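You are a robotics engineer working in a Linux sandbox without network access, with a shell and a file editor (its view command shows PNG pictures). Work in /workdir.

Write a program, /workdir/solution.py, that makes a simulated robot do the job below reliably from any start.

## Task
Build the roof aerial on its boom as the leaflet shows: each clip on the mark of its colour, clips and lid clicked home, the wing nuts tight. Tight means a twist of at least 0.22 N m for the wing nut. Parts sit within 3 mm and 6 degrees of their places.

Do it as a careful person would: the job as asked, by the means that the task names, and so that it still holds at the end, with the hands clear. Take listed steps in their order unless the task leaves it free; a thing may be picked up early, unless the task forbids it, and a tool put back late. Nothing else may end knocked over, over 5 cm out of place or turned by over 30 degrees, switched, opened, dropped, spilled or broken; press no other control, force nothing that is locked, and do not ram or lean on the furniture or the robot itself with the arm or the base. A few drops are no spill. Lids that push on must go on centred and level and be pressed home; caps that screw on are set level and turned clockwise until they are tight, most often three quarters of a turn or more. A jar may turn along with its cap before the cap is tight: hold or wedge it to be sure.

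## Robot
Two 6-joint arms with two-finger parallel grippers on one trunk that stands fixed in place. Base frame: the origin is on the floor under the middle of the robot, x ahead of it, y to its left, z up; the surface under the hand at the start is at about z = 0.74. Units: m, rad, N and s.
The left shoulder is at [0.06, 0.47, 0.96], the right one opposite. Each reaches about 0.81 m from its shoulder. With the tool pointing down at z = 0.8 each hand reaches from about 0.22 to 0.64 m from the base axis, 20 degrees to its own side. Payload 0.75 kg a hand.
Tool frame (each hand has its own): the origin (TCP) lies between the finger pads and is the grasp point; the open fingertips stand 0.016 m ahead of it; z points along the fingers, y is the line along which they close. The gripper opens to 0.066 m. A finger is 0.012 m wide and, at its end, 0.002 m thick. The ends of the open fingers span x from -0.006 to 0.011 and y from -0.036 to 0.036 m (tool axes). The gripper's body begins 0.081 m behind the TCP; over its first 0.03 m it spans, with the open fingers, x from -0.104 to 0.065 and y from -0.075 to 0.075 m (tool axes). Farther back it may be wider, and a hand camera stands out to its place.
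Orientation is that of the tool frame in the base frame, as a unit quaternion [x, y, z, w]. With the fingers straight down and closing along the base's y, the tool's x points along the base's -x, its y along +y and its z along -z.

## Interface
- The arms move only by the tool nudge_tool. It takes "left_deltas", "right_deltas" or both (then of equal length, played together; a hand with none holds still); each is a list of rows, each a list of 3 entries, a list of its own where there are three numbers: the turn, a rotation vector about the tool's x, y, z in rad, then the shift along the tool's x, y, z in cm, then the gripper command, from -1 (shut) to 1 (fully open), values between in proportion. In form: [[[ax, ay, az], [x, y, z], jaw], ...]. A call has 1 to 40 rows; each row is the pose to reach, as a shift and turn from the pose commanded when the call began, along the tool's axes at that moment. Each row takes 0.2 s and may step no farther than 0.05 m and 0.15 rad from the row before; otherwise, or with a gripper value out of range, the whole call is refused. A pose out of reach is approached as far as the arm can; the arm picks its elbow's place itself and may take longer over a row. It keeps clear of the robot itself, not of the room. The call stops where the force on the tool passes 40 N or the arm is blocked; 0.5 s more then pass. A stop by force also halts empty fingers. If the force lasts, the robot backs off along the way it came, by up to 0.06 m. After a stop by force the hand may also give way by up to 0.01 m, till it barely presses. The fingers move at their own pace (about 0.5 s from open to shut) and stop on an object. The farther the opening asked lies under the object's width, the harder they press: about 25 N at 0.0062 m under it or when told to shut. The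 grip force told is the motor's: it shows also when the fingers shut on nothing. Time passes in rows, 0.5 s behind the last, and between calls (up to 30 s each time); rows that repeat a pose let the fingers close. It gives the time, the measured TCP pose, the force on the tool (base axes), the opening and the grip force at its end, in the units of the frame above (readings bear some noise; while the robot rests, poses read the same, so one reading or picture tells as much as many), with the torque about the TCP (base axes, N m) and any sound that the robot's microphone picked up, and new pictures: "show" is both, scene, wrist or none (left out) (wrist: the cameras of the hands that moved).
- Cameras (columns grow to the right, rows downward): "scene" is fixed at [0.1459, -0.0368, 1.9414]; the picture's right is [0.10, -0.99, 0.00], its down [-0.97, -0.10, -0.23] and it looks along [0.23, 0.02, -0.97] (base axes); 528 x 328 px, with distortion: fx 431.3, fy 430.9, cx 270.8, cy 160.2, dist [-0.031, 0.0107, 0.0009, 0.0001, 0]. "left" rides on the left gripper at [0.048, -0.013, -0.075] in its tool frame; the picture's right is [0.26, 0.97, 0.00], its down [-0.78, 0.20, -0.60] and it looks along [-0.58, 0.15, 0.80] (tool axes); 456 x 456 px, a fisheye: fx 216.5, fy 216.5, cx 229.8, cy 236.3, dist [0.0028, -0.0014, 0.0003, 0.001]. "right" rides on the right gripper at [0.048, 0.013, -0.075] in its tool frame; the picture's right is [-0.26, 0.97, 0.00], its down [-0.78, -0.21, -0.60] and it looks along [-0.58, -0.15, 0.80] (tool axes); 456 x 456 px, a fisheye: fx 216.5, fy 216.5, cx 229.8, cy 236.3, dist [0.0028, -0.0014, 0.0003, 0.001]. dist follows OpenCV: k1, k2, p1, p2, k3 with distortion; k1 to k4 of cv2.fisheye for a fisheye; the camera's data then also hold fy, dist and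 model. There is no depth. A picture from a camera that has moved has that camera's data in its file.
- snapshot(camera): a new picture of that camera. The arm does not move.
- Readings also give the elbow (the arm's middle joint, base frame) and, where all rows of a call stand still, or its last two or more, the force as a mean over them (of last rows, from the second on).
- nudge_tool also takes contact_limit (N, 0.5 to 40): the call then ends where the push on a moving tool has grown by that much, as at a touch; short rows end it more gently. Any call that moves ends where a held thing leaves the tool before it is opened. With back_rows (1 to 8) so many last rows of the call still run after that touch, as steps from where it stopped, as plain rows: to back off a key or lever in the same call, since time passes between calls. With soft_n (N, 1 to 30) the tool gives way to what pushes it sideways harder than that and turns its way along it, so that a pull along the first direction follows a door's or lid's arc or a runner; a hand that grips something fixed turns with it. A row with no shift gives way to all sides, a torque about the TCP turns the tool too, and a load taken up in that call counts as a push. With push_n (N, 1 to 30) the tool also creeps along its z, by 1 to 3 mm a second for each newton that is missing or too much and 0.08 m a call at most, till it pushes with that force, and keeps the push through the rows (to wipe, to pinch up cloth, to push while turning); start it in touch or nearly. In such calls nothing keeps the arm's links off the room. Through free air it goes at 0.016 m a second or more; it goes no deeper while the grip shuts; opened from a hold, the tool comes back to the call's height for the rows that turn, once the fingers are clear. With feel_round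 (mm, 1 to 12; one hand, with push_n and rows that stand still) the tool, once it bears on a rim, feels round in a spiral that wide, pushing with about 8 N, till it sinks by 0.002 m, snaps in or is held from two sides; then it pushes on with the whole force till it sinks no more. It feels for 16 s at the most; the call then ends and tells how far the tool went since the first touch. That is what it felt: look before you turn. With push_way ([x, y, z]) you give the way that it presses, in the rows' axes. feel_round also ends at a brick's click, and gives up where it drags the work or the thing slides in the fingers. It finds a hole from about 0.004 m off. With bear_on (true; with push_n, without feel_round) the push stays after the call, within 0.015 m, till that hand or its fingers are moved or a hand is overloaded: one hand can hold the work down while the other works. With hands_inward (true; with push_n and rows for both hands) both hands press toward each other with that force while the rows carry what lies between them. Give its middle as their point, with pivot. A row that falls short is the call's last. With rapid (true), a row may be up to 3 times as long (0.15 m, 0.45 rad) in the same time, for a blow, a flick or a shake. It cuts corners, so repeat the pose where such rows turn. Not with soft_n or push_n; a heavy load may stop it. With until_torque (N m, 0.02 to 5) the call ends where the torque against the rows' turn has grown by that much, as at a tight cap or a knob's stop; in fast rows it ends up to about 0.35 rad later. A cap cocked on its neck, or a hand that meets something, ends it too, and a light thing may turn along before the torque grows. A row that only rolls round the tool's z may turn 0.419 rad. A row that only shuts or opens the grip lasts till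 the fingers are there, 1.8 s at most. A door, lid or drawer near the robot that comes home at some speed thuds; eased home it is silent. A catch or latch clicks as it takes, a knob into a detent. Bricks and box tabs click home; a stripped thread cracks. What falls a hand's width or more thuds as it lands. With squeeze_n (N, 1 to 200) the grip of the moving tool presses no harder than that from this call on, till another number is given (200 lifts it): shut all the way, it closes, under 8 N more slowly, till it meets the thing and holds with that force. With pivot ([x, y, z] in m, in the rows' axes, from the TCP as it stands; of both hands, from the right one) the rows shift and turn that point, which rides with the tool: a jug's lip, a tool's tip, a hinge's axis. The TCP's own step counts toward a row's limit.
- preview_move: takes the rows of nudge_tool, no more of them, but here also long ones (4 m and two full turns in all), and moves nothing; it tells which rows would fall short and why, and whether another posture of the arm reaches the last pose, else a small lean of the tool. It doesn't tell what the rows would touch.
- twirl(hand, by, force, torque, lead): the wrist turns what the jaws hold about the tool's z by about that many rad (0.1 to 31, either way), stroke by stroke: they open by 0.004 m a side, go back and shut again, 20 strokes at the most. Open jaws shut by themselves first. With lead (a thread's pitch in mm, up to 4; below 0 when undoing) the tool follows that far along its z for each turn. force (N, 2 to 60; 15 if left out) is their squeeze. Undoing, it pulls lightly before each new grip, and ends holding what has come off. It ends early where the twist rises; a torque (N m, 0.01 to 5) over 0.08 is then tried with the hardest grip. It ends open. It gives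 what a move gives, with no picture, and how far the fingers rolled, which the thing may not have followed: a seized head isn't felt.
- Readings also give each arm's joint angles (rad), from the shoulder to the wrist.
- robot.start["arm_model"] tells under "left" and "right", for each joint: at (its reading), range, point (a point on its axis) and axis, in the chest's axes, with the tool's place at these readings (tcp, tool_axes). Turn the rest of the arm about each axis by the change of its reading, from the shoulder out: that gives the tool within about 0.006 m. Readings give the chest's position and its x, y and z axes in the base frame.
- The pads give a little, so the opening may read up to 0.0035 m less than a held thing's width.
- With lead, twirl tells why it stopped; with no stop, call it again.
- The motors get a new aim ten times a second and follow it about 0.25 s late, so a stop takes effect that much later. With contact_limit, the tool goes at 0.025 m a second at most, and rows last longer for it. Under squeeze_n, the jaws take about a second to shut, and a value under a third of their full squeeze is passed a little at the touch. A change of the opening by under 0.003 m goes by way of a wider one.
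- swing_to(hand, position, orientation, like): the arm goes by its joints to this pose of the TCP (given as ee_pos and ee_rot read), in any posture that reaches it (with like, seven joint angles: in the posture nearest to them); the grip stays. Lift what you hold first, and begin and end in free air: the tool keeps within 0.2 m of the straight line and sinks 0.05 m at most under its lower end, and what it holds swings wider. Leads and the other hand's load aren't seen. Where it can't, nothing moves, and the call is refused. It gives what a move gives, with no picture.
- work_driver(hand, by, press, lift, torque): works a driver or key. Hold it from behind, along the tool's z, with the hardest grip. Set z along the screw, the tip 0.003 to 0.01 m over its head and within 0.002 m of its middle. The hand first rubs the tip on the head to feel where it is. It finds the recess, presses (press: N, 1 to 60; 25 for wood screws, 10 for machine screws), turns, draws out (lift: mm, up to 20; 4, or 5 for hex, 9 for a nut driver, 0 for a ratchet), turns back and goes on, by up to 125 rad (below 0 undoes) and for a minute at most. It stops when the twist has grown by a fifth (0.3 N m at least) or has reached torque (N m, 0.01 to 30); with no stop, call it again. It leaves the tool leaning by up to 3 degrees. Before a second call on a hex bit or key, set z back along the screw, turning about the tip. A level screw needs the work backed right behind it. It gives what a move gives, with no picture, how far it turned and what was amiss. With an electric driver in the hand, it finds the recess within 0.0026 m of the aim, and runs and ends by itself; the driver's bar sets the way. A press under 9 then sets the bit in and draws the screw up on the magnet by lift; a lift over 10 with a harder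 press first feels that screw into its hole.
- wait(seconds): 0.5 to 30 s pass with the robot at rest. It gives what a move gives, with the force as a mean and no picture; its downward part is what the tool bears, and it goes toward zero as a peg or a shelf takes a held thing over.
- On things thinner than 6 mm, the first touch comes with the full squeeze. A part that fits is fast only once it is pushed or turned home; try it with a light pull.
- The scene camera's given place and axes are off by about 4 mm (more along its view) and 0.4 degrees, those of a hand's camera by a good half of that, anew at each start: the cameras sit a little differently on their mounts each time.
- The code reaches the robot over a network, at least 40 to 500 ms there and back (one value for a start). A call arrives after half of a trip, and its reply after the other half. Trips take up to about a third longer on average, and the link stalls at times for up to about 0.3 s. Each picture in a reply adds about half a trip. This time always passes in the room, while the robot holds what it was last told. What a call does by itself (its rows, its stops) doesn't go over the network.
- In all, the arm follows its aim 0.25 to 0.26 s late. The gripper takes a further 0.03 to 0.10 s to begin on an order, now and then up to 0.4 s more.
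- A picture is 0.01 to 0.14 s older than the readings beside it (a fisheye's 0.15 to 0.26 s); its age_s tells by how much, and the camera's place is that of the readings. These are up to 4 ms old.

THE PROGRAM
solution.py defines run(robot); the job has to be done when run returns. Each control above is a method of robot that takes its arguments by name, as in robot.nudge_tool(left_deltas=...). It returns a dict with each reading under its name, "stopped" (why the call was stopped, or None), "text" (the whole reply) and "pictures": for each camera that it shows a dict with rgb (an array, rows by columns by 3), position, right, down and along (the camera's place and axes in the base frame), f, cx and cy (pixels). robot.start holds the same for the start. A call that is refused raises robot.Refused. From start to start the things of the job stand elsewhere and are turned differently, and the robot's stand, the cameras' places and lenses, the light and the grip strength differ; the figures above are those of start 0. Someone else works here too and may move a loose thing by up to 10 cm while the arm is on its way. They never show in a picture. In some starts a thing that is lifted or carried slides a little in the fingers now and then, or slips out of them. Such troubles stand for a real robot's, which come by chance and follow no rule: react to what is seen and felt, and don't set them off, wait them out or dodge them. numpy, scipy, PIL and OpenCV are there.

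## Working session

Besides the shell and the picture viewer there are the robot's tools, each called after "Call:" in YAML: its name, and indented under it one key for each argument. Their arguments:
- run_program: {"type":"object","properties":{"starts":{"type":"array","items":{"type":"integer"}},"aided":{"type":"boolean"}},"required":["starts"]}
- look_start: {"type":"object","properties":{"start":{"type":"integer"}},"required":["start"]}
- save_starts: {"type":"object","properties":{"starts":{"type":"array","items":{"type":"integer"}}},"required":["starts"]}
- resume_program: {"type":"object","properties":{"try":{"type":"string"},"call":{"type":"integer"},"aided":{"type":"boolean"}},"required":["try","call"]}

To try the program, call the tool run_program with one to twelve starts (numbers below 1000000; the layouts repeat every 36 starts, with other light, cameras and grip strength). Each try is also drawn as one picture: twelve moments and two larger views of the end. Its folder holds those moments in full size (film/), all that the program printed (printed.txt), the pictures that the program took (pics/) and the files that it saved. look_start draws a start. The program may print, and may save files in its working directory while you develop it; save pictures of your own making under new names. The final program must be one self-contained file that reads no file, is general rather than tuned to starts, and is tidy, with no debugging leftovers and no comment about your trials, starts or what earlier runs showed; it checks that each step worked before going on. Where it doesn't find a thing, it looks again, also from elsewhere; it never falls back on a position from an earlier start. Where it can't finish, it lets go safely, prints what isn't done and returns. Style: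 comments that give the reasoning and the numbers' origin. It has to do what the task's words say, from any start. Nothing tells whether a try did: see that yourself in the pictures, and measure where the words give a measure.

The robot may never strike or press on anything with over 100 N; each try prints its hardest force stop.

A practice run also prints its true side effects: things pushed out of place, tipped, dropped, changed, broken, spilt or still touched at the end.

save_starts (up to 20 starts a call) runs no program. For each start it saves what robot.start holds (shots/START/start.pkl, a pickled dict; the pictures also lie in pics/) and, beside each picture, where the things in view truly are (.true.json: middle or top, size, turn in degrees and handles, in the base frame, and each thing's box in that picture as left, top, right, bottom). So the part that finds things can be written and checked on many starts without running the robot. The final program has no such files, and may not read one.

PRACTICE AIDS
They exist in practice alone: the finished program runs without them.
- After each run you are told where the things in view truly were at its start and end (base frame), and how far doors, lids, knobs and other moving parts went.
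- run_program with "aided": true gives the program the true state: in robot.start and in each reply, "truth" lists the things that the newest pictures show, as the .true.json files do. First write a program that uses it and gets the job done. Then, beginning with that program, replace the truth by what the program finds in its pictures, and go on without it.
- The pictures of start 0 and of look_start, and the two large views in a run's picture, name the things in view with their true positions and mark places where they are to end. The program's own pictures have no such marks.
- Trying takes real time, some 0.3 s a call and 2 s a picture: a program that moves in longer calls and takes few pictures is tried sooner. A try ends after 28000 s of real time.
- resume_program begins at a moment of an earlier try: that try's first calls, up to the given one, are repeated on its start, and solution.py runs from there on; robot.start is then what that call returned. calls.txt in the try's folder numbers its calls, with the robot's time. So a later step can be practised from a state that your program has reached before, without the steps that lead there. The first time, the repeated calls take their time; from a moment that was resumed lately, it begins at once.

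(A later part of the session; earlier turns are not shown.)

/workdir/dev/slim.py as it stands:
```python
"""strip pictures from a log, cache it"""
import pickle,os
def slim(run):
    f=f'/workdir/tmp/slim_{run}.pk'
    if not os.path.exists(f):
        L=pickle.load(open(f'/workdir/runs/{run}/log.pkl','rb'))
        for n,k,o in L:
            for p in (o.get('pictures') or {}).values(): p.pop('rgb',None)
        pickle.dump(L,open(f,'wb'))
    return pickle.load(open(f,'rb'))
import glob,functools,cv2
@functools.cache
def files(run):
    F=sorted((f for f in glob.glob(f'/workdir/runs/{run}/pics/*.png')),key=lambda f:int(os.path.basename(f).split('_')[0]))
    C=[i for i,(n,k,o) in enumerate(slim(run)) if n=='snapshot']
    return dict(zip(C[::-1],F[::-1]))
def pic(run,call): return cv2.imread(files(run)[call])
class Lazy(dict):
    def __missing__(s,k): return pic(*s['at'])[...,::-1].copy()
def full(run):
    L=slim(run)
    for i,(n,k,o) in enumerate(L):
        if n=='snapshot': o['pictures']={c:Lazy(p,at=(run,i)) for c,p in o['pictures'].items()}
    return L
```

```bash
cd /workdir && for r in 66 72 75 86; do echo "--- $r"; grep -E "thumb|\* |lid.*seat" runs/030_start$r/trace.txt | cut -c1-150; done; sed -n '/lid.*seat/,/==.*sad/p' runs/030_start66/trace.txt | cut -c1-150;  sed -n '/lid.*seat/,/==.*sad/p' runs/030_start72/trace.txt | cut -c1-150
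```

```text
--- 66
51 == t120 yellow director right tilt 20 w16 firm 1 slide 0 cost 1.0 seat
83   * snap 
88 == t201 green director right tilt 10 w16 firm 1 slide 0 cost 0.7 seat
117   * snap 
123 == t274 blue director right tilt 0 w16 firm 1 slide 0 cost 0.5 seat
166   * snap 
190 == t414 purple director right tilt 0 w16 firm 1 slide 0 cost 0.5 seat
224   * snap 
257 == t537 white director right tilt 0 w16 firm 1 slide 0 cost 0.5 seat
298   * snap 
337 == t695 red director left tilt 10 w16 firm 1 slide 0 cost 0.6 seat
368   * snap 
422 == t845 orange director left tilt 20 w16 firm 1 slide 0 cost 1.0 seat
451   * snap 
456 == t906 dipole left tilt 0 w40 firm 1 slide 0 cost 0.0 seat
482   * snap 
488 == t962 lid left tilt 0 w40 firm 1 slide 0 cost 0.5 seat
521   * snap 
545 == t1059 saddle left tilt 0 w32 firm 1 slide 0 cost 0.0 seat
602 == t1144 reflector left tilt 0 w26 firm 1 slide 0 cost 0.5 seat
631 == t1189 strap left tilt 0 w26 firm 1 slide 0 cost 0.0 seat
658 == t1228 wing nut 1 left tilt 0 w14 firm 1 slide 0 cost 0.5 seat
787   * None stopped in row 6 (left hand): the torque grew by the amount asked; the commanded
803 == t1447 wing nut 2 left tilt 0 w14 firm 1 slide 0 cost 0.5 seat
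937   * None stopped in row 6 (left hand): the torque grew by the amount asked; the commanded
954 == t1672 wing nut 3 left tilt 0 w14 firm 1 slide 0 cost 0.5 seat
1064   * None stopped in row 6 (left hand): the torque grew by the amount asked; the commanded
--- 72
55 == t113 red director left tilt 10 w16 firm 1 slide 0 cost 0.6 seat
80   * snap 
86 == t163 orange director right tilt 30 w16 firm 1 slide 0 cost 1.5 seat
107   * snap 
113 == t217 yellow director right tilt 20 w16 firm 1 slide 0 cost 1.0 seat
137   * snap 
166 == t306 green director right tilt 0 w16 firm 1 slide 0 cost 0.5 seat
218   * snap 
224 == t391 blue director right tilt 20 w16 firm 1 slide 0 cost 1.0 seat
278   * snap 
282   thumb True [2.4, 1.1, 1.1, 1.4, 4.3, 5.8, 9.3]
283 == t468 purple director right tilt 0 w16 firm 1 slide 0 cost 0.5 seat
302   * snap 
308 == t510 white director right tilt 0 w16 firm 1 slide 0 cost 0.5 seat
326   * snap 
352 == t578 dipole left tilt 0 w40 firm 1 slide 0 cost 0.0 seat
381   * snap 
386 == t634 lid left tilt 0 w40 firm 1 slide 0 cost 0.5 seat
407   * snap 
408   * pop 
434 == t716 saddle left tilt 0 w32 firm 1 slide 0 cost 0.0 seat
476 == t777 reflector left tilt 0 w26 firm 1 slide 0 cost 0.5 seat
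520 == t842 strap left tilt 0 w26 firm 1 slide 0 cost 0.0 seat
558 == t899 wing nut 1 left tilt 0 w14 firm 1 slide 0 cost 1.0 seat
706   * None stopped in row 5 (left hand): the torque grew by the amount asked; the commanded
716 == t1131 wing nut 2 left tilt 0 w14 firm 1 slide 0 cost 0.5 seat
848   * None stopped in row 9 (left hand): the torque grew by the amount asked; the commanded
877   * None stopped in row 3 (left hand): the torque grew by the amount asked; the commanded
892   * None stopped in row 1 (left hand): the force on the tool passed its limit at 57 N (th
894   * None stopped in row 5 (left hand): the force on the tool passed its limit at 46 N (th
908   * None stopped in row 4 (left hand): the torque grew by the amount asked; the commanded
934   * None stopped in row 3 (left hand): the torque grew by the amount asked; the commanded
958   * None stopped in row 4 (left hand): the torque grew by the amount asked; the commanded
984   * None stopped in row 8 (left hand): the torque grew by the amount asked; the commanded
996   * None stopped in row 1 (left hand): the held thing left the tool; the commanded pose i
1011   * None stopped in row 2 (left hand): the torque grew by the amount asked; the commanded
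1033   * None stopped in row 5 (left hand): the torque grew by the amount asked; the commanded
1051   * None stopped in row 3 (left hand): the force on the tool passed its limit at 40 N (th
1067   * None stopped in row 9 (left hand): the torque grew by the amount asked; the commanded
1095 == t1637 wing nut 3 left tilt 0 w14 firm 1 slide 0 cost 0.5 seat
1230   * None stopped in row 6 (left hand): the torque grew by the amount asked; the commanded
--- 75
35 == t58 orange director right tilt 0 w16 firm 1 slide 0 cost 0.6 seat
66   * snap 
72 == t148 yellow director right tilt 10 w16 firm 1 slide 0 cost 0.7 seat
99   * snap 
105 == t209 green director right tilt 10 w16 firm 1 slide 0 cost 0.7 seat
131   * snap 
162 == t327 blue director right tilt 0 w16 firm 1 slide 0 cost 0.5 seat
188   * snap 
210 == t420 purple director right tilt 0 w16 firm 1 slide 0 cost 0.5 seat
236   * snap 
267 == t538 white director right tilt 0 w16 firm 1 slide 0 cost 0.5 seat
285   * snap 
314 == t633 red director right tilt 10 w16 firm 1 slide 0 cost 0.8 seat
339   * snap 
344 == t692 dipole left tilt 0 w40 firm 1 slide 0 cost 0.0 seat
373   * snap 
379 == t750 lid left tilt 0 w40 firm 1 slide 0 cost 0.5 seat
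419   * snap 
422   thumb True [-3.0, -2.2, 0.2, 1.0, 1.8, 7.3, 13.6]
423 == t815 saddle left tilt 0 w32 firm 1 slide 0 cost 0.1 seat
478 == t905 reflector left tilt 0 w26 firm 1 slide 0 cost 0.5 seat
509 == t950 strap left tilt 10 w26 firm 1 slide 0 cost 0.2 seat
534 == t989 wing nut 1 left tilt 0 w14 firm 1 slide 0 cost 1.0 seat
658   * None stopped in row 6 (left hand): the torque grew by the amount asked; the commanded
685 == t1245 wing nut 2 left tilt 0 w14 firm 1 slide 0 cost 0.5 seat
827   * None stopped in row 8 (left hand): the torque grew by the amount asked; the commanded
848   * None stopped in row 2 (left hand): the torque grew by the amount asked; the commanded
855 == t1513 wing nut 3 left tilt 0 w14 firm 1 slide 0 cost 0.5 seat
1000   * None stopped in row 5 (left hand): the torque grew by the amount asked; the commanded
--- 86
35 == t53 red director right tilt 40 w16 firm 1 slide 0 cost 2.1 seat
63   * snap 
69 == t134 orange director right tilt 30 w16 firm 1 slide 0 cost 1.5 seat
96   * snap 
101 == t188 yellow director right tilt 20 w16 firm 1 slide 0 cost 1.0 seat
124   * snap 
147 == t278 green director right tilt 10 w16 firm 1 slide 0 cost 0.7 seat
175   * snap 
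199 == t360 blue director right tilt 0 w16 firm 1 slide 0 cost 0.5 seat
220   * snap 
226 == t396 purple director right tilt 0 w16 firm 1 slide 0 cost 0.5 seat
266   * snap 
269   thumb True [-2.0, -2.1, 0.8, 0.3, 1.7, 3.8, 15.0]
295 == t499 white director right tilt 0 w16 firm 1 slide 0 cost 0.5 seat
332   * snap 
333   * pop 
334   * snap 
407 == t705 dipole left tilt 20 w40 firm 1 slide 0 cost 0.5 seat
423   * snap 
429 == t744 lid left tilt 20 w40 firm 1 slide 0 cost 1.0 seat
459   * snap 
464 == t795 saddle left tilt 0 w32 firm 1 slide 0 cost 0.1 seat
521 == t880 reflector left tilt 10 w26 firm 1 slide 4 cost 1.0 seat
651 == t1075 reflector left tilt 0 w26 firm 1 slide 0 cost 0.6 seat
668   * None stopped in row 15 (left hand): the held thing left the tool; the commanded pose 
691 == t1148 reflector left tilt 20 w26 firm 1 slide 4 cost 1.3 seat
712 == t1194 reflector left tilt 0 w26 firm 1 slide 0 cost 0.6 seat
743 == t1254 reflector left tilt 0 w26 firm 1 slide 0 cost 0.6 seat
746 == t1268 reflector left tilt 0 w26 firm 1 slide 0 cost 0.6 seat
861 == t1451 reflector left tilt 0 w26 firm 1 slide 0 cost 0.6 seat
878 == t1486 reflector left tilt 0 w26 firm 1 slide 0 cost 0.6 seat
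901 == t1527 reflector left tilt 0 w26 firm 1 slide 0 cost 0.6 seat
926 == t1570 reflector left tilt 0 w26 firm 1 slide 0 cost 0.6 seat
51 == t120 yellow director right tilt 20 w16 firm 1 slide 0 cost 1.0 seat
54   look free w24.0 boom 0.00 part 0.88 0.57 true [ 151. -242.   13.] -88.0/0 err [0.4 1.6 0.5] -1/0 
69   look held w14.9 boom 0.00 part 0.86 0.52 true [ 151. -241.   57.] -88.0/1 err [ 0.8  1.2 -1.1] -1/2 
71   look held w14.9 boom 0.98 part 0.87 0.44 true [  1. -86.  85.] -89.0/2 err [ 0.6  0.5 -0.4] -1/0 off [ 3.  35.1  0.4]
76   look held w14.9 boom 0.98 part 0.92 0.44 true [  0. -88.  65.] -89.0/3 err [ 0.6  0.1 -0.8] -1/0 off [ 0.7 14.7  0.4]
79   rub [-1.2 -3. ] z 821.1 [-1.6 -0.6  2.4]
80   rubbed z 814.0 [ 0.1 -0.3  2.2]
83   * snap 
83   press True click True Fz [0.6, 2.4, 2.2, 3.2, 4.4, 10.0] [0.6 0.3 0.6]
88   look free w23.8 boom 0.99 part 0.88 0.48 true [  0. -88.  50.] -89.0/0 err [ 0.   0.  -0.5] -1/0 off [ 0.  -0.   0.2]
88 == t201 green director right tilt 10 w16 firm 1 slide 0 cost 0.7 seat
90   look free w23.8 boom 0.00 part 0.90 0.50 true [ 131. -541.   13.] 164.0/0 err [0.3 1.1 0.5] 1/0 
106   look held w14.9 boom 0.00 part 0.80 0.33 true [ 129. -540.   52.] 164.0/1 err [0.9 1.1 0.3] 1/0 
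108   look held w14.9 boom 0.97 part 0.91 0.51 true [   1. -135.   79.] 90.0/1 err [ 0.8  0.9 -0.4] -1/1 off [ 2.6 29.1  2. ]
111   look held w14.9 boom 0.98 part 0.94 0.52 true [  -2. -132.   65.] 91.0/2 err [ 1.2  0.2 -1.2] -1/1 off [ 0.9 14.3  0.8]
116   rub [-0.9 -1.9] z 812.5 [-1.5 -2.7  8.1]
117   * snap 
117   rubbed z 809.5 [ 0.6 -0.4  7.4]
118   press True click True Fz [2.2, 2.1, 3.6, 8.1, 7.4, 16.3] [ 1.2 -1.3  0.7]
123   look free w23.8 boom 0.99 part 0.86 0.59 true [   0. -132.   50.] 91.0/0 err [ 0.   0.  -0.5] -1/0 off [ 0.  -0.   0.2]
123 == t274 blue director right tilt 0 w16 firm 1 slide 0 cost 0.5 seat
125   look free w23.8 boom 0.00 part 0.84 0.57 true [  20. -451.   13.] -41.0/0 err [0.3 1.8 0.5] 1/0 
137   look held w14.9 boom 0.00 part 0.80 0.38 true [  18. -449.   52.] -41.0/0 err [0.6 0.7 0.4] 1/1 
139   look held w14.9 boom 0.92 part 0.71 0.40 true [   1. -177.   84.] -90.0/1 err [0.1 0.2 0.1] 1/1 off [ 1.4 34.6  0.8]
149   look held w14.9 boom 0.94 part 0.95 0.43 true [  -1. -177.   65.] -90.0/1 err [ 1.1  0.7 -0.9] 0/4 off [ 0.9 14.6  4. ]
159   look held w14.9 boom 0.94 part 0.91 0.47 true [  -1. -176.   70.] -90.0/4 err [ 1.1  0.2 -1.6] 0/0 off [ 0.2 18.9  0.4]
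165   rub [-1.4 -1.1] z 810.5 [-1.7 -3.7 11.5]
166   * snap 
166   rubbed z 807.9 [-0.5 -1.2  9.7]
167   press True click True Fz [3.0, 1.4, 6.2, 11.5, 9.7, 13.6] [ 0.8 -0.8  0.3]
172   look free w23.8 boom 0.96 part 0.91 0.55 true [   0. -176.   50.] -90.0/0 err [ 0.   0.  -0.5] 0/0 off [ 0.  -0.   0.1]
172 == t364 purple director right tilt 22 w8 firm 0 slide 5 cost 2.6 table [ 550. -226.] lean 0
175   look free w15.8 boom 0.00 part 0.80 0.55 true [  85. -175.   13.] -119.0/0 err [-0.5 -0.8  0.4] -0/0 
182   look held w6.5 boom 0.00 part 0.85 0.56 true [ 111. -184.   53.] -118.0/2 err [ 0.7 -0.4 -1.3] 0/2 
184   look held w6.5 boom 0.98 part 0.88 0.55 true [  69. -285.   45.] -60.0/1 err [ 0.1 -0.2 -1. ] -0/1 
190   look free w16.3 boom 0.95 part 0.78 0.53 true [  70. -284.   13.] -59.0/0 err [ 0.3 -1.2  0.4] 0/0 
190 == t414 purple director right tilt 0 w16 firm 1 slide 0 cost 0.5 seat
193   look free w24.5 boom 0.87 part 0.84 0.61 true [  70. -284.   13.] -59.0/0 err [-0.1 -0.3  0.4] -0/0 
214   look held w14.9 boom 0.86 part 0.80 0.47 true [  70. -285.   54.] -59.0/0 err [-0.1  0.  -1.1] 0/0 
216   look held w14.9 boom 0.96 part 0.95 0.46 true [   2. -218.   81.] -90.0/0 err [ 0.6  0.2 -0.8] -0/2 off [ 2.9 30.7  2.3]
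218   look held w14.9 boom 0.95 part 0.96 0.47 true [  -1. -220.   68.] -89.0/3 err [ 0.3 -0.  -1.7] -1/0 off [ 0.7 16.8  0.4]
223   rub [-0.6 -0.8] z 810.1 [1.3 0.  2.4]
224   * snap 
224   rubbed z 806.6 [2.9 1.1 3. ]
225   press True click True Fz [0.9, 2.2, 2.4, 2.4, 3.0, 6.3] [ 0.9 -1.2  0.6]
230   look free w24.0 boom 0.97 part 0.91 0.61 true [   0. -220.   50.] -89.0/0 err [-0.  -0.  -0.5] -1/0 off [ 0.  -0.   0.1]
230 == t486 white director right tilt 22 w8 firm 0 slide 0 cost 2.2 table [ 614. -370.] lean 0
233   look free w15.8 boom 0.00 part 0.80 0.27 true [ 235. -326.   13.] -121.0/0 err [ 0.5 -1.6  0.3] -0/0 
249   look held w6.5 boom 0.00 part 0.00 0.00 true [ 233. -327.   51.] -121.0/0 err [ 1.  -1.5  0.3] 0/0 
251   look held w6.5 boom 0.00 part 0.00 0.00 true [ 133. -429.   44.] -90.0/0 err [ 0.9 -0.3  0.9] -0/0 
257   look free w16.3 boom 0.00 part 0.77 0.32 true [ 134. -431.   13.] -90.0/0 err [1.3 0.1 0.4] 0/0 
257 == t537 white director right tilt 0 w16 firm 1 slide 0 cost 0.5 seat
260   look free w24.5 boom 0.00 part 0.79 0.55 true [ 134. -431.   13.] -90.0/0 err [-1.  -0.4  0.4] 0/0 
277   look held w14.9 boom 0.00 part 0.77 0.47 true [ 133. -432.   52.] -90.0/0 err [ 0.2 -0.  -0.6] 0/0 
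279   look held w14.9 boom 0.96 part 0.87 0.30 true [   0. -264.   83.] -90.0/0 err [ 0.2  1.1 -0.4] 0/0 off [ 1.1 33.1  0.4]
282   look held w14.9 boom 0.95 part 0.81 0.35 true [   1. -265.   67.] -90.0/0 err [ 0.3  0.9 -0.6] 0/0 off [ 1.4 16.9  0.2]
292   look held w14.9 boom 0.97 part 0.85 0.33 true [   0. -265.   68.] -90.0/0 err [ 0.5  0.9 -0.2] 1/0 off [ 0.5 18.3  0.4]
298   * snap 
298   press True click True Fz [1.7, 0.4, 2.5, 0.5, 4.5, 8.3] [ 0.1 -1.   0.3]
303   look free w23.8 boom 0.97 part 0.90 0.38 true [   0. -264.   50.] -90.0/0 err [-0.  -0.  -0.5] 0/0 off [ 0. -0.  0.]
303 == t609 wing nut 3 left tilt 30 w14 firm 0 slide 0 cost 3.0 table [342. 254.] lean 0
307   look free w22.1 boom 1.00 part 0.88 0.69 true [ 96. -31.  11.] 174.0/0 err [-0.7  0.2 -0.2] 1/0 
312   look held w13.0 boom 1.00 part 0.75 0.45 true [ 97. -31.  52.] 175.0/0 err [ 0.1  1.  -2.1] -0/1 
315   look held w13.0 boom 0.00 part 0.93 0.44 true [-138.  192.   36.] 90.0/0 err [1.1 0.9 0.4] -0/0 
321   look free w21.8 boom 0.00 part 0.88 0.64 true [-138.  193.   11.] 90.0/0 err [ 1.   0.6 -0.1] -0/0 
321 == t662 red director right tilt 0 w16 firm 1 slide 0 cost 1.7 table [326. -66.] lean 0
324   look free w23.8 boom 0.80 part 0.81 0.56 true [-175. -273.   13.] -1.0/0 err [-1.   0.5  0.6] -0/0 
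329   look held w14.9 boom 0.00 part 0.82 0.41 true [-176. -273.   51.] -1.0/0 err [-0.4 -0.3 -0.5] 0/1 
331   look held w14.9 boom 0.00 part 0.77 0.41 true [-153. -127.   40.] 15.0/0 err [-0.2  0.5 -0.3] -0/0 
337   look free w23.8 boom 0.00 part 0.78 0.56 true [-152. -124.   13.] 15.0/0 err [-0.3  1.1  0.5] 0/0 
337 == t695 red director left tilt 10 w16 firm 1 slide 0 cost 0.6 seat
341   look free w24.0 boom 1.00 part 0.92 0.63 true [-152. -124.   13.] 15.0/0 err [-0.1  0.7  0.5] 1/0 
346   look held w14.9 boom 0.00 part 0.84 0.58 true [-153. -124.   51.] 15.0/0 err [-0.1  0.5  0.1] 0/1 
348   look held w14.9 boom 0.97 part 0.80 0.43 true [-1. -1. 82.] 90.0/0 err [ 0.2  0.4 -0.7] 0/0 off [ 1.1 31.8  0.2]
358   look held w14.9 boom 0.97 part 0.85 0.44 true [ 0.  1. 62.] 90.0/1 err [ 0.5  0.  -0.8] 0/1 off [ 1.1 11.7  0.6]
362   look held w14.9 boom 0.98 part 0.85 0.45 true [-1. -1. 68.] 90.0/0 err [ 0.6  0.8 -1.4] 0/0 off [ 0.4 17.1  0.3]
367   rub [-1.5  2.1] z 814.4 [-1.5  2.6 10.4]
368   * snap 
368   rubbed z 809.9 [-0.6  0.6  3.6]
369   press True click True Fz [1.8, 1.9, 3.6, 10.4, 3.6, 7.2] [ 1.5 -0.9  0.6]
374   look free w23.8 boom 0.98 part 0.84 0.62 true [ 0.  0. 50.] 90.0/0 err [ 0.   0.  -0.5] 0/0 off [ 0. -0.  0.]
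374 == t760 lid left tilt 0 w40 firm 1 slide 0 cost 1.6 table [326. -34.] lean 0
377   look free w47.8 boom 0.99 part 0.96 0.48 true [-94. -53.  12.] 14.0/0 err [ 0.1 -0.2  0.5] 0/0 
388   look held w38.9 boom 0.99 part 0.95 0.41 true [-93. -53.  53.] 14.0/0 err [ 0.8 -0.9 -1.1] 0/0 
< truncated lines 219-495 >
...5.6 [0.3 0.4 0.8]
498   rubbed z 822.8 [ 1.3 -0.3  0.6]
501   look held w25.7 boom 0.93 part 0.98 0.64 true [  0. 121.  61.] 90.0/1 err [0.3 1.5 0.5] -1/0 off [ 0.7 15.   0.4]
501   press False click False Fz [0.8, 0.8, 0.6, 1.1, -0.5] [ 0.7 15.   0.4]
503   look held w25.7 boom 0.95 part 1.00 0.62 true [  1. 121.  75.] 90.0/1 err [0.1 1.  0.2] -1/0 off [ 1.2 28.7  0.5]
506   look held w25.7 boom 0.92 part 0.97 0.64 true [  0. 121.  66.] 90.0/0 err [0.2 1.1 0.9] -0/0 off [ 0.2 20.4  0.3]
515   look held w25.7 boom 0.83 part 0.99 0.59 true [  1. 122.  46.] 90.0/0 err [-1.1 -0.5  0.9] -0/0 off [0.6 0.3 0.4]
515   press True click False Fz [1.1, 5.4, 13.0, 16.2, 10.1] [0.6 0.3 0.4]
520   look free w33.9 boom 0.91 part 0.98 0.65 true [  1. 121.  46.] 90.0/0 err [-1.1  0.9  0.5] -0/0 off [0.2 0.  0.3]
520 == t842 strap left tilt 0 w26 firm 1 slide 0 cost 0.0 seat
522   look free w33.9 boom 0.00 part 1.00 0.51 true [-85. 457.   7.] -169.0/0 err [-0.7  1.4  0.7] -1/0 
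528   look held w25.1 boom 0.00 part 0.91 0.47 true [-87. 456.  46.] -168.0/0 err [-0.9  1.4  0.4] -1/0 
530   look held w25.1 boom 0.00 part 0.95 0.64 true [  1. 220. 105.] 90.0/0 err [-0.2  1.3 -0.2] -1/0 off [ 1.1 33.3  0.3]
540   look held w25.1 boom 0.00 part 0.94 0.61 true [  1. 220.  86.] 89.0/1 err [-0.9  1.  -0.5] -0/1 off [ 1.2 14.   0.9]
544   look held w25.1 boom 0.00 part 0.96 0.61 true [  1. 221.  87.] 90.0/0 err [-0.3  1.1  0.2] -1/0 off [ 0.7 15.7  0.2]
547   rub [-2.9  1.1] z 834.8 [-0.4  0.7 13.4]
548   rubbed z 827.3 [ 0.3 -0.7  0.3]
553   look held w25.1 boom 0.88 part 0.93 0.57 true [  0. 221.  72.] 90.0/1 err [-0.1  0.7 -0.9] -1/0 off [ 0.3 -0.4  0.4]
553   press True click False Fz [0.3, 0.7, 6.2, 14.5, 11.2] [ 0.3 -0.4  0.4]
558   look free w34.1 boom 0.93 part 0.95 0.58 true [  1. 221.  71.] 90.0/0 err [-0.8  0.9  0.5] -1/0 off [0.3 0.  0.3]
558 == t899 wing nut 1 left tilt 0 w14 firm 1 slide 0 cost 1.0 seat
561   look free w22.0 boom 0.00 part 0.91 0.60 true [-60. 190.  11.] 122.0/0 err [-1.2  0.6 -0. ] -1/0 
574   look held w13.2 boom 0.00 part 0.96 0.26 true [-60. 189.  50.] 122.0/0 err [-0.7  1.   0.4] -1/1 
576   look held w13.2 boom 0.92 part 0.91 0.44 true [  2. 121. 101.] 180.0/1 err [-0.5  1.2  0.7] -0/1 off [ 1.6 33.8  0.6]
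583   look held w13.2 boom 0.97 part 0.96 0.29 true [  2. 121.  82.] 180.0/2 err [-1.   1.   0.1] -1/1 off [ 1.2 14.2  0.8]
589   look held w13.2 boom 0.98 part 0.96 0.27 true [  0. 121.  79.] 180.0/1 err [-0.2  1.3  0.7] -0/1 off [ 0.5 11.8  0.6]
594   look held w13.2 boom 0.99 part 0.89 0.35 true [  0. 122.  74.] 180.0/0 err [-0.3  0.5  0.2] -0/0 off [0.6 6.3 0.3]
594   press True click False Fz [0.9, 6.1, 13.7, 11.4] [0.6 6.3 0.3]
595   roll 1.50 w13.2 at 1.28 tz 0.01 Fz 4 z 817.7
604   roll 4.23 w13.0 at 2.39 tz 0.04 Fz 1 z 821.0
612   roll 3.13 w13.0 at 2.39 tz 0.04 Fz 2 z 820.3
620   roll 3.13 w13.2 at 2.39 tz 0.07 Fz 3 z 819.9
632   roll 3.13 w13.2 at 2.39 tz 0.05 Fz 0 z 819.6
639   roll 3.14 w13.2 at 2.39 tz -0.01 Fz 12 z 818.7
646   roll 3.14 w13.2 at 2.39 tz 0.07 Fz 6 z 818.4
654   roll 3.14 w13.0 at 2.38 tz 0.03 Fz 2 z 817.2
661   roll 3.14 w13.0 at 2.38 tz 0.05 Fz 2 z 818.5
677   roll 3.14 w13.0 at 2.39 tz 0.03 Fz -0 z 818.9
690   roll 3.12 w13.2 at 2.39 tz 0.06 Fz -0 z 818.0
698   roll 3.16 w13.0 at 2.39 tz 0.07 Fz 7 z 818.4
706   * None stopped in row 5 (left hand): the torque grew by the amount asked; the commanded
706   roll 3.13 w13.2 at 0.23 tz -0.21 Fz 3 z 817.7
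707   roll 0.10 w13.0 at 0.30 tz 0.12 Fz -1 z 817.7
708   roll 0.10 w13.2 at 0.37 tz 0.46 Fz -1 z 817.8
709   roll 0.10 w13.2 at 0.46 tz 0.52 Fz -2 z 817.8
710   roll 0.10 w13.2 at 0.56 tz 0.59 Fz -2 z 817.8
711   tight [0.01, 0.04, -0.21, 0.12, 0.46, 0.52, 0.59, 0.3]
716   look free w22.2 boom 0.97 part 0.88 0.23 true [  0. 122.  68.] 142.0/0 err [-0.   0.  -0.1] -1/0 off [ 0. -0.  0.]
716 == t1131 wing nut 2 left tilt 0 w14 firm 1 slide 0 cost 0.5 seat
718   look free w22.2 boom 0.00 part 0.91 0.56 true [122. 495.  11.] 47.0/0 err [-0.8  2.3  0. ] -1/0 
731   look held w13.2 boom 0.00 part 0.96 0.27 true [124. 496.  53.] 47.0/1 err [-0.8  1.8 -0. ] -1/0 
733   look held w13.2 boom 0.00 part 0.94 0.38 true [  0. 179. 108.] -60.0/1 err [-0.5  1.1  0.6] -1/0 off [ 0.6 30.7  0.1]
736   look held w13.2 boom 0.00 part 0.94 0.43 true [  0. 180.  90.] -60.0/0 err [-0.3  0.4 -0.1] -1/1 off [ 0.6 12.   0.6]
742   look held w13.2 boom 0.00 part 0.94 0.35 true [  0. 179.  84.] -60.0/0 err [ 1.1  1.  -1.3] -1/0 off [1.  4.8 0.3]
742   press True click False Fz [0.4, 9.7, 13.6, 13.5, 6.8] [1.  4.8 0.3]
743   roll 1.50 w13.2 at 1.65 tz 0.01 Fz 12 z 826.9
751   roll 3.87 w13.0 at 2.38 tz 0.04 Fz 1 z 831.6
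761   roll 3.14 w13.0 at 2.39 tz 0.03 Fz 3 z 829.6
768   roll 3.13 w13.2 at 2.39 tz 0.01 Fz 7 z 829.3
778   roll 3.13 w13.2 at 2.38 tz 0.03 Fz 0 z 829.3
786   roll 3.13 w13.0 at 2.38 tz 0.02 Fz -0 z 828.9
797   roll 3.13 w13.0 at 2.39 tz 0.01 Fz -0 z 828.9
805   roll 3.13 w13.0 at 2.39 tz 0.08 Fz 3 z 827.8
812   roll 3.14 w13.0 at 2.38 tz 0.05 Fz 3 z 828.3
821   roll 3.13 w13.0 at 2.39 tz 0.06 Fz 1 z 826.4
830   roll 3.13 w13.0 at 2.39 tz 0.02 Fz 4 z 828.3
841   roll 3.14 w13.2 at 2.39 tz 0.02 Fz -0 z 828.8
848   * None stopped in row 9 (left hand): the torque grew by the amount asked; the commanded
848   roll 3.14 w11.2 at 1.19 tz 0.10 Fz -1 z 827.4
849   roll 0.10 w9.9 at 1.25 tz 0.33 Fz 1 z 827.4
850   roll 0.10 w10.3 at 1.35 tz 0.38 Fz 0 z 827.4
851   roll 0.10 w11.2 at 1.45 tz 0.40 Fz 2 z 827.4
852   roll 0.10 w12.1 at 1.56 tz 0.35 Fz 1 z 828.4
853   roll 0.10 w12.8 at 1.66 tz 0.31 Fz 1 z 828.4
854   roll 0.10 w13.2 at 1.76 tz 0.33 Fz 2 z 828.4
855   roll 0.10 w13.2 at 1.86 tz 0.29 Fz 3 z 828.4
856   roll 0.10 w13.0 at 1.96 tz 0.25 Fz 2 z 828.4
857   roll 0.10 w8.6 at 2.06 tz 0.15 Fz 2 z 828.4
858   roll 0.10 w8.4 at 2.17 tz 0.14 Fz 0 z 828.4
859   roll 0.10 w8.1 at 2.27 tz 0.09 Fz 3 z 827.9
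860   roll 0.10 w7.9 at 2.37 tz 0.11 Fz 0 z 828.4
877   * None stopped in row 3 (left hand): the torque grew by the amount asked; the commanded
877   roll 3.19 w0.0 at -0.15 tz -0.07 Fz 9 z 827.1
878   roll 0.10 w0.0 at -0.07 tz 0.08 Fz 9 z 828.1
879   roll 0.10 w0.0 at 0.03 tz 0.04 Fz 11 z 827.6
880   roll 0.10 w0.0 at 0.13 tz 0.08 Fz 5 z 827.6
881   roll 0.10 w0.0 at 0.23 tz 0.03 Fz 3 z 827.6
882   roll 0.10 w0.0 at 0.33 tz 0.08 Fz 4 z 827.6
883   roll 0.10 w0.0 at 0.43 tz 0.04 Fz 4 z 827.6
884   roll 0.10 w0.0 at 0.53 tz 0.06 Fz 2 z 827.6
885   roll 0.10 w0.0 at 0.63 tz 0.06 Fz 3 z 828.1
886   roll 0.10 w0.0 at 0.74 tz -0.01 Fz 4 z 828.1
887   roll 0.10 w0.0 at 0.83 tz 0.07 Fz 3 z 828.1
888   roll 0.10 w0.0 at 0.94 tz -0.01 Fz 4 z 828.1
889   roll 0.10 w0.0 at 1.03 tz 0.05 Fz 1 z 828.1
892   * None stopped in row 1 (left hand): the force on the tool passed its limit at 57 N (th
894   * None stopped in row 5 (left hand): the force on the tool passed its limit at 46 N (th
894 !!! regrip stopped in row 5 (left hand): the force on the tool passed its limit at 46 N (the readings are from after the stop); the commanded pose
908   * None stopped in row 4 (left hand): the torque grew by the amount asked; the commanded
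908   roll 4.55 w7.9 at -1.45 tz 0.18 Fz 2 z 826.8
909   roll 0.10 w8.4 at -1.38 tz 0.36 Fz 3 z 826.8
910   roll 0.10 w9.2 at -1.27 tz 0.33 Fz 2 z 826.8
911   roll 0.10 w9.9 at -1.17 tz 0.26 Fz 2 z 826.8
912   roll 0.10 w10.6 at -1.06 tz 0.33 Fz 2 z 826.8
913   roll 0.10 w11.0 at -0.97 tz 0.27 Fz 9 z 826.8
914   roll 0.10 w11.7 at -0.87 tz 0.28 Fz 2 z 826.8
915   roll 0.10 w11.9 at -0.77 tz 0.28 Fz 7 z 827.8
916   roll 0.10 w8.1 at -0.66 tz 0.14 Fz 1 z 827.8
917   roll 0.10 w8.1 at -0.56 tz 0.25 Fz 6 z 827.8
918   roll 0.10 w7.9 at -0.47 tz 0.25 Fz 9 z 827.8
919   roll 0.10 w7.7 at -0.36 tz 0.13 Fz 8 z 827.8
920   roll 0.10 w6.6 at -0.27 tz 0.25 Fz 6 z 828.2
934   * None stopped in row 3 (left hand): the torque grew by the amount asked; the commanded
934   roll 2.65 w32.6 at 0.10 tz -0.39 Fz 9 z 828.0
935   roll 0.10 w32.1 at 0.12 tz 0.22 Fz -2 z 828.6
936   roll 0.10 w31.9 at 0.23 tz 0.09 Fz -3 z 828.0
937   roll 0.10 w30.8 at 0.34 tz 0.07 Fz -6 z 828.5
938   roll 0.10 w22.4 at 0.47 tz -0.57 Fz -1 z 828.5
939   roll 0.10 w19.8 at 0.54 tz -0.02 Fz -0 z 828.5
940   roll 0.10 w18.5 at 0.65 tz -0.11 Fz 0 z 828.5
941   roll 0.10 w16.7 at 0.75 tz -0.17 Fz -2 z 828.5
942   roll 0.10 w15.4 at 0.84 tz -0.12 Fz 1 z 829.0
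943   roll 0.10 w13.4 at 0.95 tz -0.19 Fz -0 z 829.0
944   roll 0.10 w13.0 at 1.03 tz 0.10 Fz 0 z 829.0
945   roll 0.10 w13.2 at 1.13 tz 0.17 Fz 0 z 829.0
946   roll 0.10 w13.6 at 1.23 tz 0.16 Fz 0 z 829.1
958   * None stopped in row 4 (left hand): the torque grew by the amount asked; the commanded
958   roll 4.31 w9.0 at -1.45 tz 0.14 Fz 2 z 827.8
959   roll 0.10 w9.7 at -1.38 tz 0.35 Fz -0 z 827.8
960   roll 0.10 w10.3 at -1.28 tz 0.30 Fz 1 z 827.3
961   roll 0.10 w11.0 at -1.18 tz 0.33 Fz 0 z 827.8
962   roll 0.10 w11.4 at -1.08 tz 0.28 Fz 1 z 827.3
963   roll 0.10 w11.9 at -0.97 tz 0.25 Fz 5 z 827.3
964   roll 0.10 w12.1 at -0.87 tz 0.26 Fz 6 z 827.3
965   roll 0.10 w7.9 at -0.76 tz 0.15 Fz 0 z 828.3
966   roll 0.10 w7.9 at -0.67 tz 0.16 Fz 2 z 828.3
967   roll 0.10 w7.7 at -0.56 tz 0.14 Fz 6 z 828.3
968   roll 0.10 w7.7 at -0.46 tz 0.14 Fz 8 z 828.3
969   roll 0.10 w7.3 at -0.37 tz 0.28 Fz 8 z 828.3
970   roll 0.10 w7.3 at -0.29 tz 0.42 Fz 10 z 828.7
984   * None stopped in row 8 (left hand): the torque grew by the amount asked; the commanded
984   roll 2.65 w6.4 at 1.82 tz 0.10 Fz -3 z 827.7
985   roll 0.10 w6.6 at 1.89 tz 0.26 Fz 1 z 827.7
986   roll 0.10 w7.3 at 1.99 tz 0.25 Fz -0 z 827.7
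987   roll 0.10 w7.7 at 2.09 tz 0.26 Fz -1 z 827.7
988   roll 0.10 w8.4 at 2.20 tz 0.21 Fz -2 z 827.7
989   roll 0.10 w8.6 at 2.30 tz 0.23 Fz -1 z 827.7
990   roll 0.10 w8.6 at 2.40 tz 0.11 Fz 0 z 827.7
991   roll 0.10 w8.6 at 2.49 tz 0.18 Fz 2 z 827.7
992   roll 0.10 w7.9 at 2.60 tz 0.16 Fz -0 z 828.2
993   roll 0.10 w7.5 at 2.70 tz 0.13 Fz -2 z 828.5
994   roll 0.10 w7.3 at 2.79 tz 0.24 Fz 0 z 828.5
995   roll 0.10 w0.0 at 2.91 tz 0.01 Fz 1 z 829.5
996   * None stopped in row 1 (left hand): the held thing left the tool; the commanded pose i
1011   * None stopped in row 2 (left hand): the torque grew by the amount asked; the commanded
1011   roll 2.65 w32.6 at -0.18 tz -0.34 Fz 6 z 826.8
1012   roll 0.10 w32.3 at -0.14 tz 0.29 Fz 4 z 826.8
1013   roll 0.10 w32.1 at -0.04 tz 0.20 Fz -2 z 826.7
1014   roll 0.10 w31.7 at 0.07 tz 0.15 Fz -3 z 827.3
1015   roll 0.10 w30.8 at 0.18 tz 0.04 Fz 1 z 826.7
1016   roll 0.10 w20.7 at 0.30 tz -0.21 Fz -0 z 827.2
1017   roll 0.10 w19.8 at 0.37 tz 0.02 Fz -1 z 827.2
1018   roll 0.10 w18.5 at 0.49 tz -0.08 Fz 1 z 827.8
1019   roll 0.10 w16.7 at 0.59 tz -0.16 Fz -1 z 827.8
1020   roll 0.10 w15.4 at 0.68 tz -0.12 Fz 0 z 827.8
1021   roll 0.10 w13.6 at 0.79 tz -0.21 Fz 0 z 827.8
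1022   roll 0.10 w13.2 at 0.87 tz 0.13 Fz 0 z 827.8
1023   roll 0.10 w13.2 at 0.96 tz 0.19 Fz 0 z 827.8
1033   * None stopped in row 5 (left hand): the torque grew by the amount asked; the commanded
1033   roll 4.58 w6.2 at -1.55 tz 0.15 Fz -1 z 827.9
1034   roll 0.10 w6.6 at -1.48 tz 0.23 Fz -1 z 827.9
1035   roll 0.10 w7.5 at -1.38 tz 0.30 Fz -3 z 827.9
1036   roll 0.10 w7.9 at -1.28 tz 0.27 Fz -3 z 827.9
1037   roll 0.10 w8.6 at -1.17 tz 0.26 Fz 1 z 827.9
1038   roll 0.10 w8.8 at -1.08 tz 0.28 Fz -3 z 827.9
1039   roll 0.10 w9.0 at -0.97 tz 0.21 Fz -1 z 827.9
1040   roll 0.10 w8.6 at -0.87 tz 0.19 Fz 0 z 827.9
1041   roll 0.10 w8.4 at -0.77 tz 0.14 Fz -1 z 827.9
1042   roll 0.10 w8.1 at -0.67 tz 0.16 Fz 9 z 827.9
1043   roll 0.10 w7.5 at -0.58 tz 0.23 Fz 10 z 828.3
1044   roll 0.10 w7.3 at -0.48 tz 0.34 Fz 7 z 828.3
1045   roll 0.10 w6.8 at -0.38 tz 0.27 Fz 10 z 828.3
1051   * None stopped in row 3 (left hand): the force on the tool passed its limit at 40 N (th
1051 !!! regrip stopped in row 3 (left hand): the force on the tool passed its limit at 40 N (the readings are from after the stop); the commanded pos
1067   * None stopped in row 9 (left hand): the torque grew by the amount asked; the commanded
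1067   roll 2.77 w13.2 at 1.63 tz -0.06 Fz -0 z 828.8
1068   roll 0.10 w13.2 at 1.69 tz 0.28 Fz 3 z 828.8
1069   roll 0.10 w13.6 at 1.78 tz 0.30 Fz 2 z 828.8
1070   roll 0.10 w14.1 at 1.86 tz 0.62 Fz 4 z 828.8
1071   tight [0.02, 0.02, 0.0, -0.06, 0.28, 0.3, 0.62, 0.23]
1076   look free w22.0 boom 0.00 part 0.89 0.45 true [  0. 180.  78.] -100.0/0 err [ 0.2 -0.2 -0.2] -0/0 off [ 0.2 -0.1  0.2]
1076 == t1593 wing nut 3 left tilt 43 w14 firm 0 slide 0 cost 3.1 table [438. 398.] lean 0
1080   look free w22.0 boom 0.00 part 0.92 0.62 true [224. 300.  11.] -36.0/0 err [-0.1  0.8 -0.2] -0/0 
1086   look held w12.8 boom 0.00 part 0.83 0.57 true [223. 299.  46.] -35.0/10 err [0.1 1.7 0.3] -2/7 
1089   look held w12.8 boom 0.00 part 0.85 0.37 true [-39. 337.  39.] 31.0/11 err [-1.   0.2  0.7] -2/8 
1095   look free w22.7 boom 0.00 part 0.87 0.46 true [-38. 340.  11.] 33.0/0 err [-0.8 -0.9  0.1] -0/0 
1095 == t1637 wing nut 3 left tilt 0 w14 firm 1 slide 0 cost 0.5 seat
1098   look free w22.7 boom 0.00 part 0.98 0.65 true [-38. 340.  11.] 33.0/0 err [ 0.3 -0.2  0.1] -1/0 
1105   look held w13.2 boom 0.00 part 0.95 0.39 true [-42. 341.  48.] 33.0/1 err [ 0.4  0.1 -1.2] -0/0 
1107   look held w13.2 boom 0.00 part 0.89 0.34 true [  2. 263. 112.] -1.0/0 err [-0.8 -0.6 -0.6] -0/0 off [ 2.1 33.5  0.4]
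1117   look held w13.2 boom 0.00 part 0.86 0.35 true [  0. 266.  89.] 0.0/1 err [ 0.4 -0.9 -0.6] -0/1 off [ 1.3 10.5  0.8]
1119   look held w13.2 boom 0.00 part 0.87 0.37 true [  0. 265.  91.] 0.0/1 err [ 0.4 -1.5 -0.2] -0/0 off [ 0.7 12.9  0.3]
1125   look held w13.2 boom 0.00 part 0.92 0.32 true [  1. 264.  84.] 0.0/0 err [ 0.6 -1.  -0.9] -0/1 off [2.  5.2 0.7]
1125   press True click False Fz [1.3, 1.6, 6.4, 12.9, 2.2] [2.  5.2 0.7]
1126   roll 1.50 w13.2 at 1.56 tz 0.03 Fz 12 z 831.5
1138   roll 3.97 w13.0 at 2.39 tz 0.06 Fz 1 z 832.9
1150   roll 3.13 w13.0 at 2.39 tz 0.09 Fz 0 z 830.3
1158   roll 3.13 w13.0 at 2.40 tz 0.03 Fz 1 z 828.9
1165   roll 3.13 w13.0 at 2.38 tz 0.07 Fz 2 z 829.5
1172   roll 3.14 w13.0 at 2.38 tz 0.05 Fz 0 z 828.9
1180   roll 3.13 w13.0 at 2.39 tz 0.04 Fz 0 z 827.2
1189   roll 3.14 w13.2 at 2.38 tz 0.10 Fz 3 z 827.2
1197   roll 3.14 w13.0 at 2.39 tz 0.03 Fz 3 z 827.7
1205   roll 3.14 w13.2 at 2.39 tz 0.05 Fz 4 z 828.6
1213   roll 3.14 w13.0 at 2.39 tz 0.03 Fz 2 z 828.9
1222   roll 3.15 w13.0 at 2.39 tz 0.00 Fz 1 z 828.1
1230   * None stopped in row 6 (left hand): the torque grew by the amount asked; the commanded
1230   roll 3.11 w13.2 at 0.50 tz -0.18 Fz -0 z 827.3
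1231   roll 0.10 w13.0 at 0.56 tz 0.12 Fz -1 z 827.3
1232   roll 0.10 w13.2 at 0.65 tz 0.32 Fz -2 z 827.3
1233   roll 0.10 w13.4 at 0.74 tz 0.45 Fz -3 z 827.3
1234   roll 0.10 w13.4 at 0.84 tz 0.50 Fz -2 z 827.3
1235   roll 0.10 w13.6 at 0.93 tz 0.60 Fz -1 z 827.3
1236   tight [-0.06, -0.18, 0.12, 0.32, 0.45, 0.5, 0.6, 0.29]
1241   look free w21.6 boom 0.00 part 0.97 0.47 true [  0. 264.  78.] -43.0/0 err [ 0.1 -0.1 -0.1] -1/0 off [0.1 0.  0.3]
```

```bash
cd /workdir && cat dev/v4.py dev/pv.py; python3 dev/pv.py 0,0,456,456 1 030_86:524 030_86:530 030_86:694 030_86:746
```

```text
"""v4.py RUN_S first call,call.. : overlays"""
from ev import *
exec(os.environ.get('X',''),solution.__dict__)
run=sys.argv[1].replace('_','_start');C=eval('[%s]'%sys.argv[3]);I=[]
def f(i,job,p,e,t,B):
    F=solution.FITS;b=F[job.room.boom]
    print(i,e,'boom %.2f %.2f n%d'%(b.support,b.contrast,len(b.outline.points) if b.support else 0),b.support and b.step*1e3,'part %.2f %.2f'%(F[p].support,F[p].contrast))
    if i in C: I.append(draw(F[p].outline.view,[b,F[p]],2,eval(os.environ.get('ROI','(50,20,420,400)'))))
rerun(run,f,int(sys.argv[2]),max(C));sheet(I,2)
"""pv.py roi k RUN:call ... -> tmp/a.png"""
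import sys,glob,cv2,numpy as np
from slim import *
x0,y0,x1,y1=eval(sys.argv[1]);k=float(sys.argv[2]);I=[]
for a in sys.argv[3:]:
    if ':' in a: run,a=a.split(':');run=run.replace('_','_start')
    f=files(run)[int(a)]
    im=cv2.resize((255*(cv2.imread(f)[y0:y1,x0:x1]/255.)**.7).astype(np.uint8),None,fx=k,fy=k,interpolation=cv2.INTER_CUBIC);cv2.putText(im,a,(4,16),0,.6,(0,255,255),2);I.append(im)
c=max(1,min(len(I),1500//I[0].shape[1]))
while len(I)%c:I.append(I[0]*0)
cv2.imwrite('/workdir/tmp/a.png',np.vstack([np.hstack(I[i:i+c]) for i in range(0,len(I),c)]))
```

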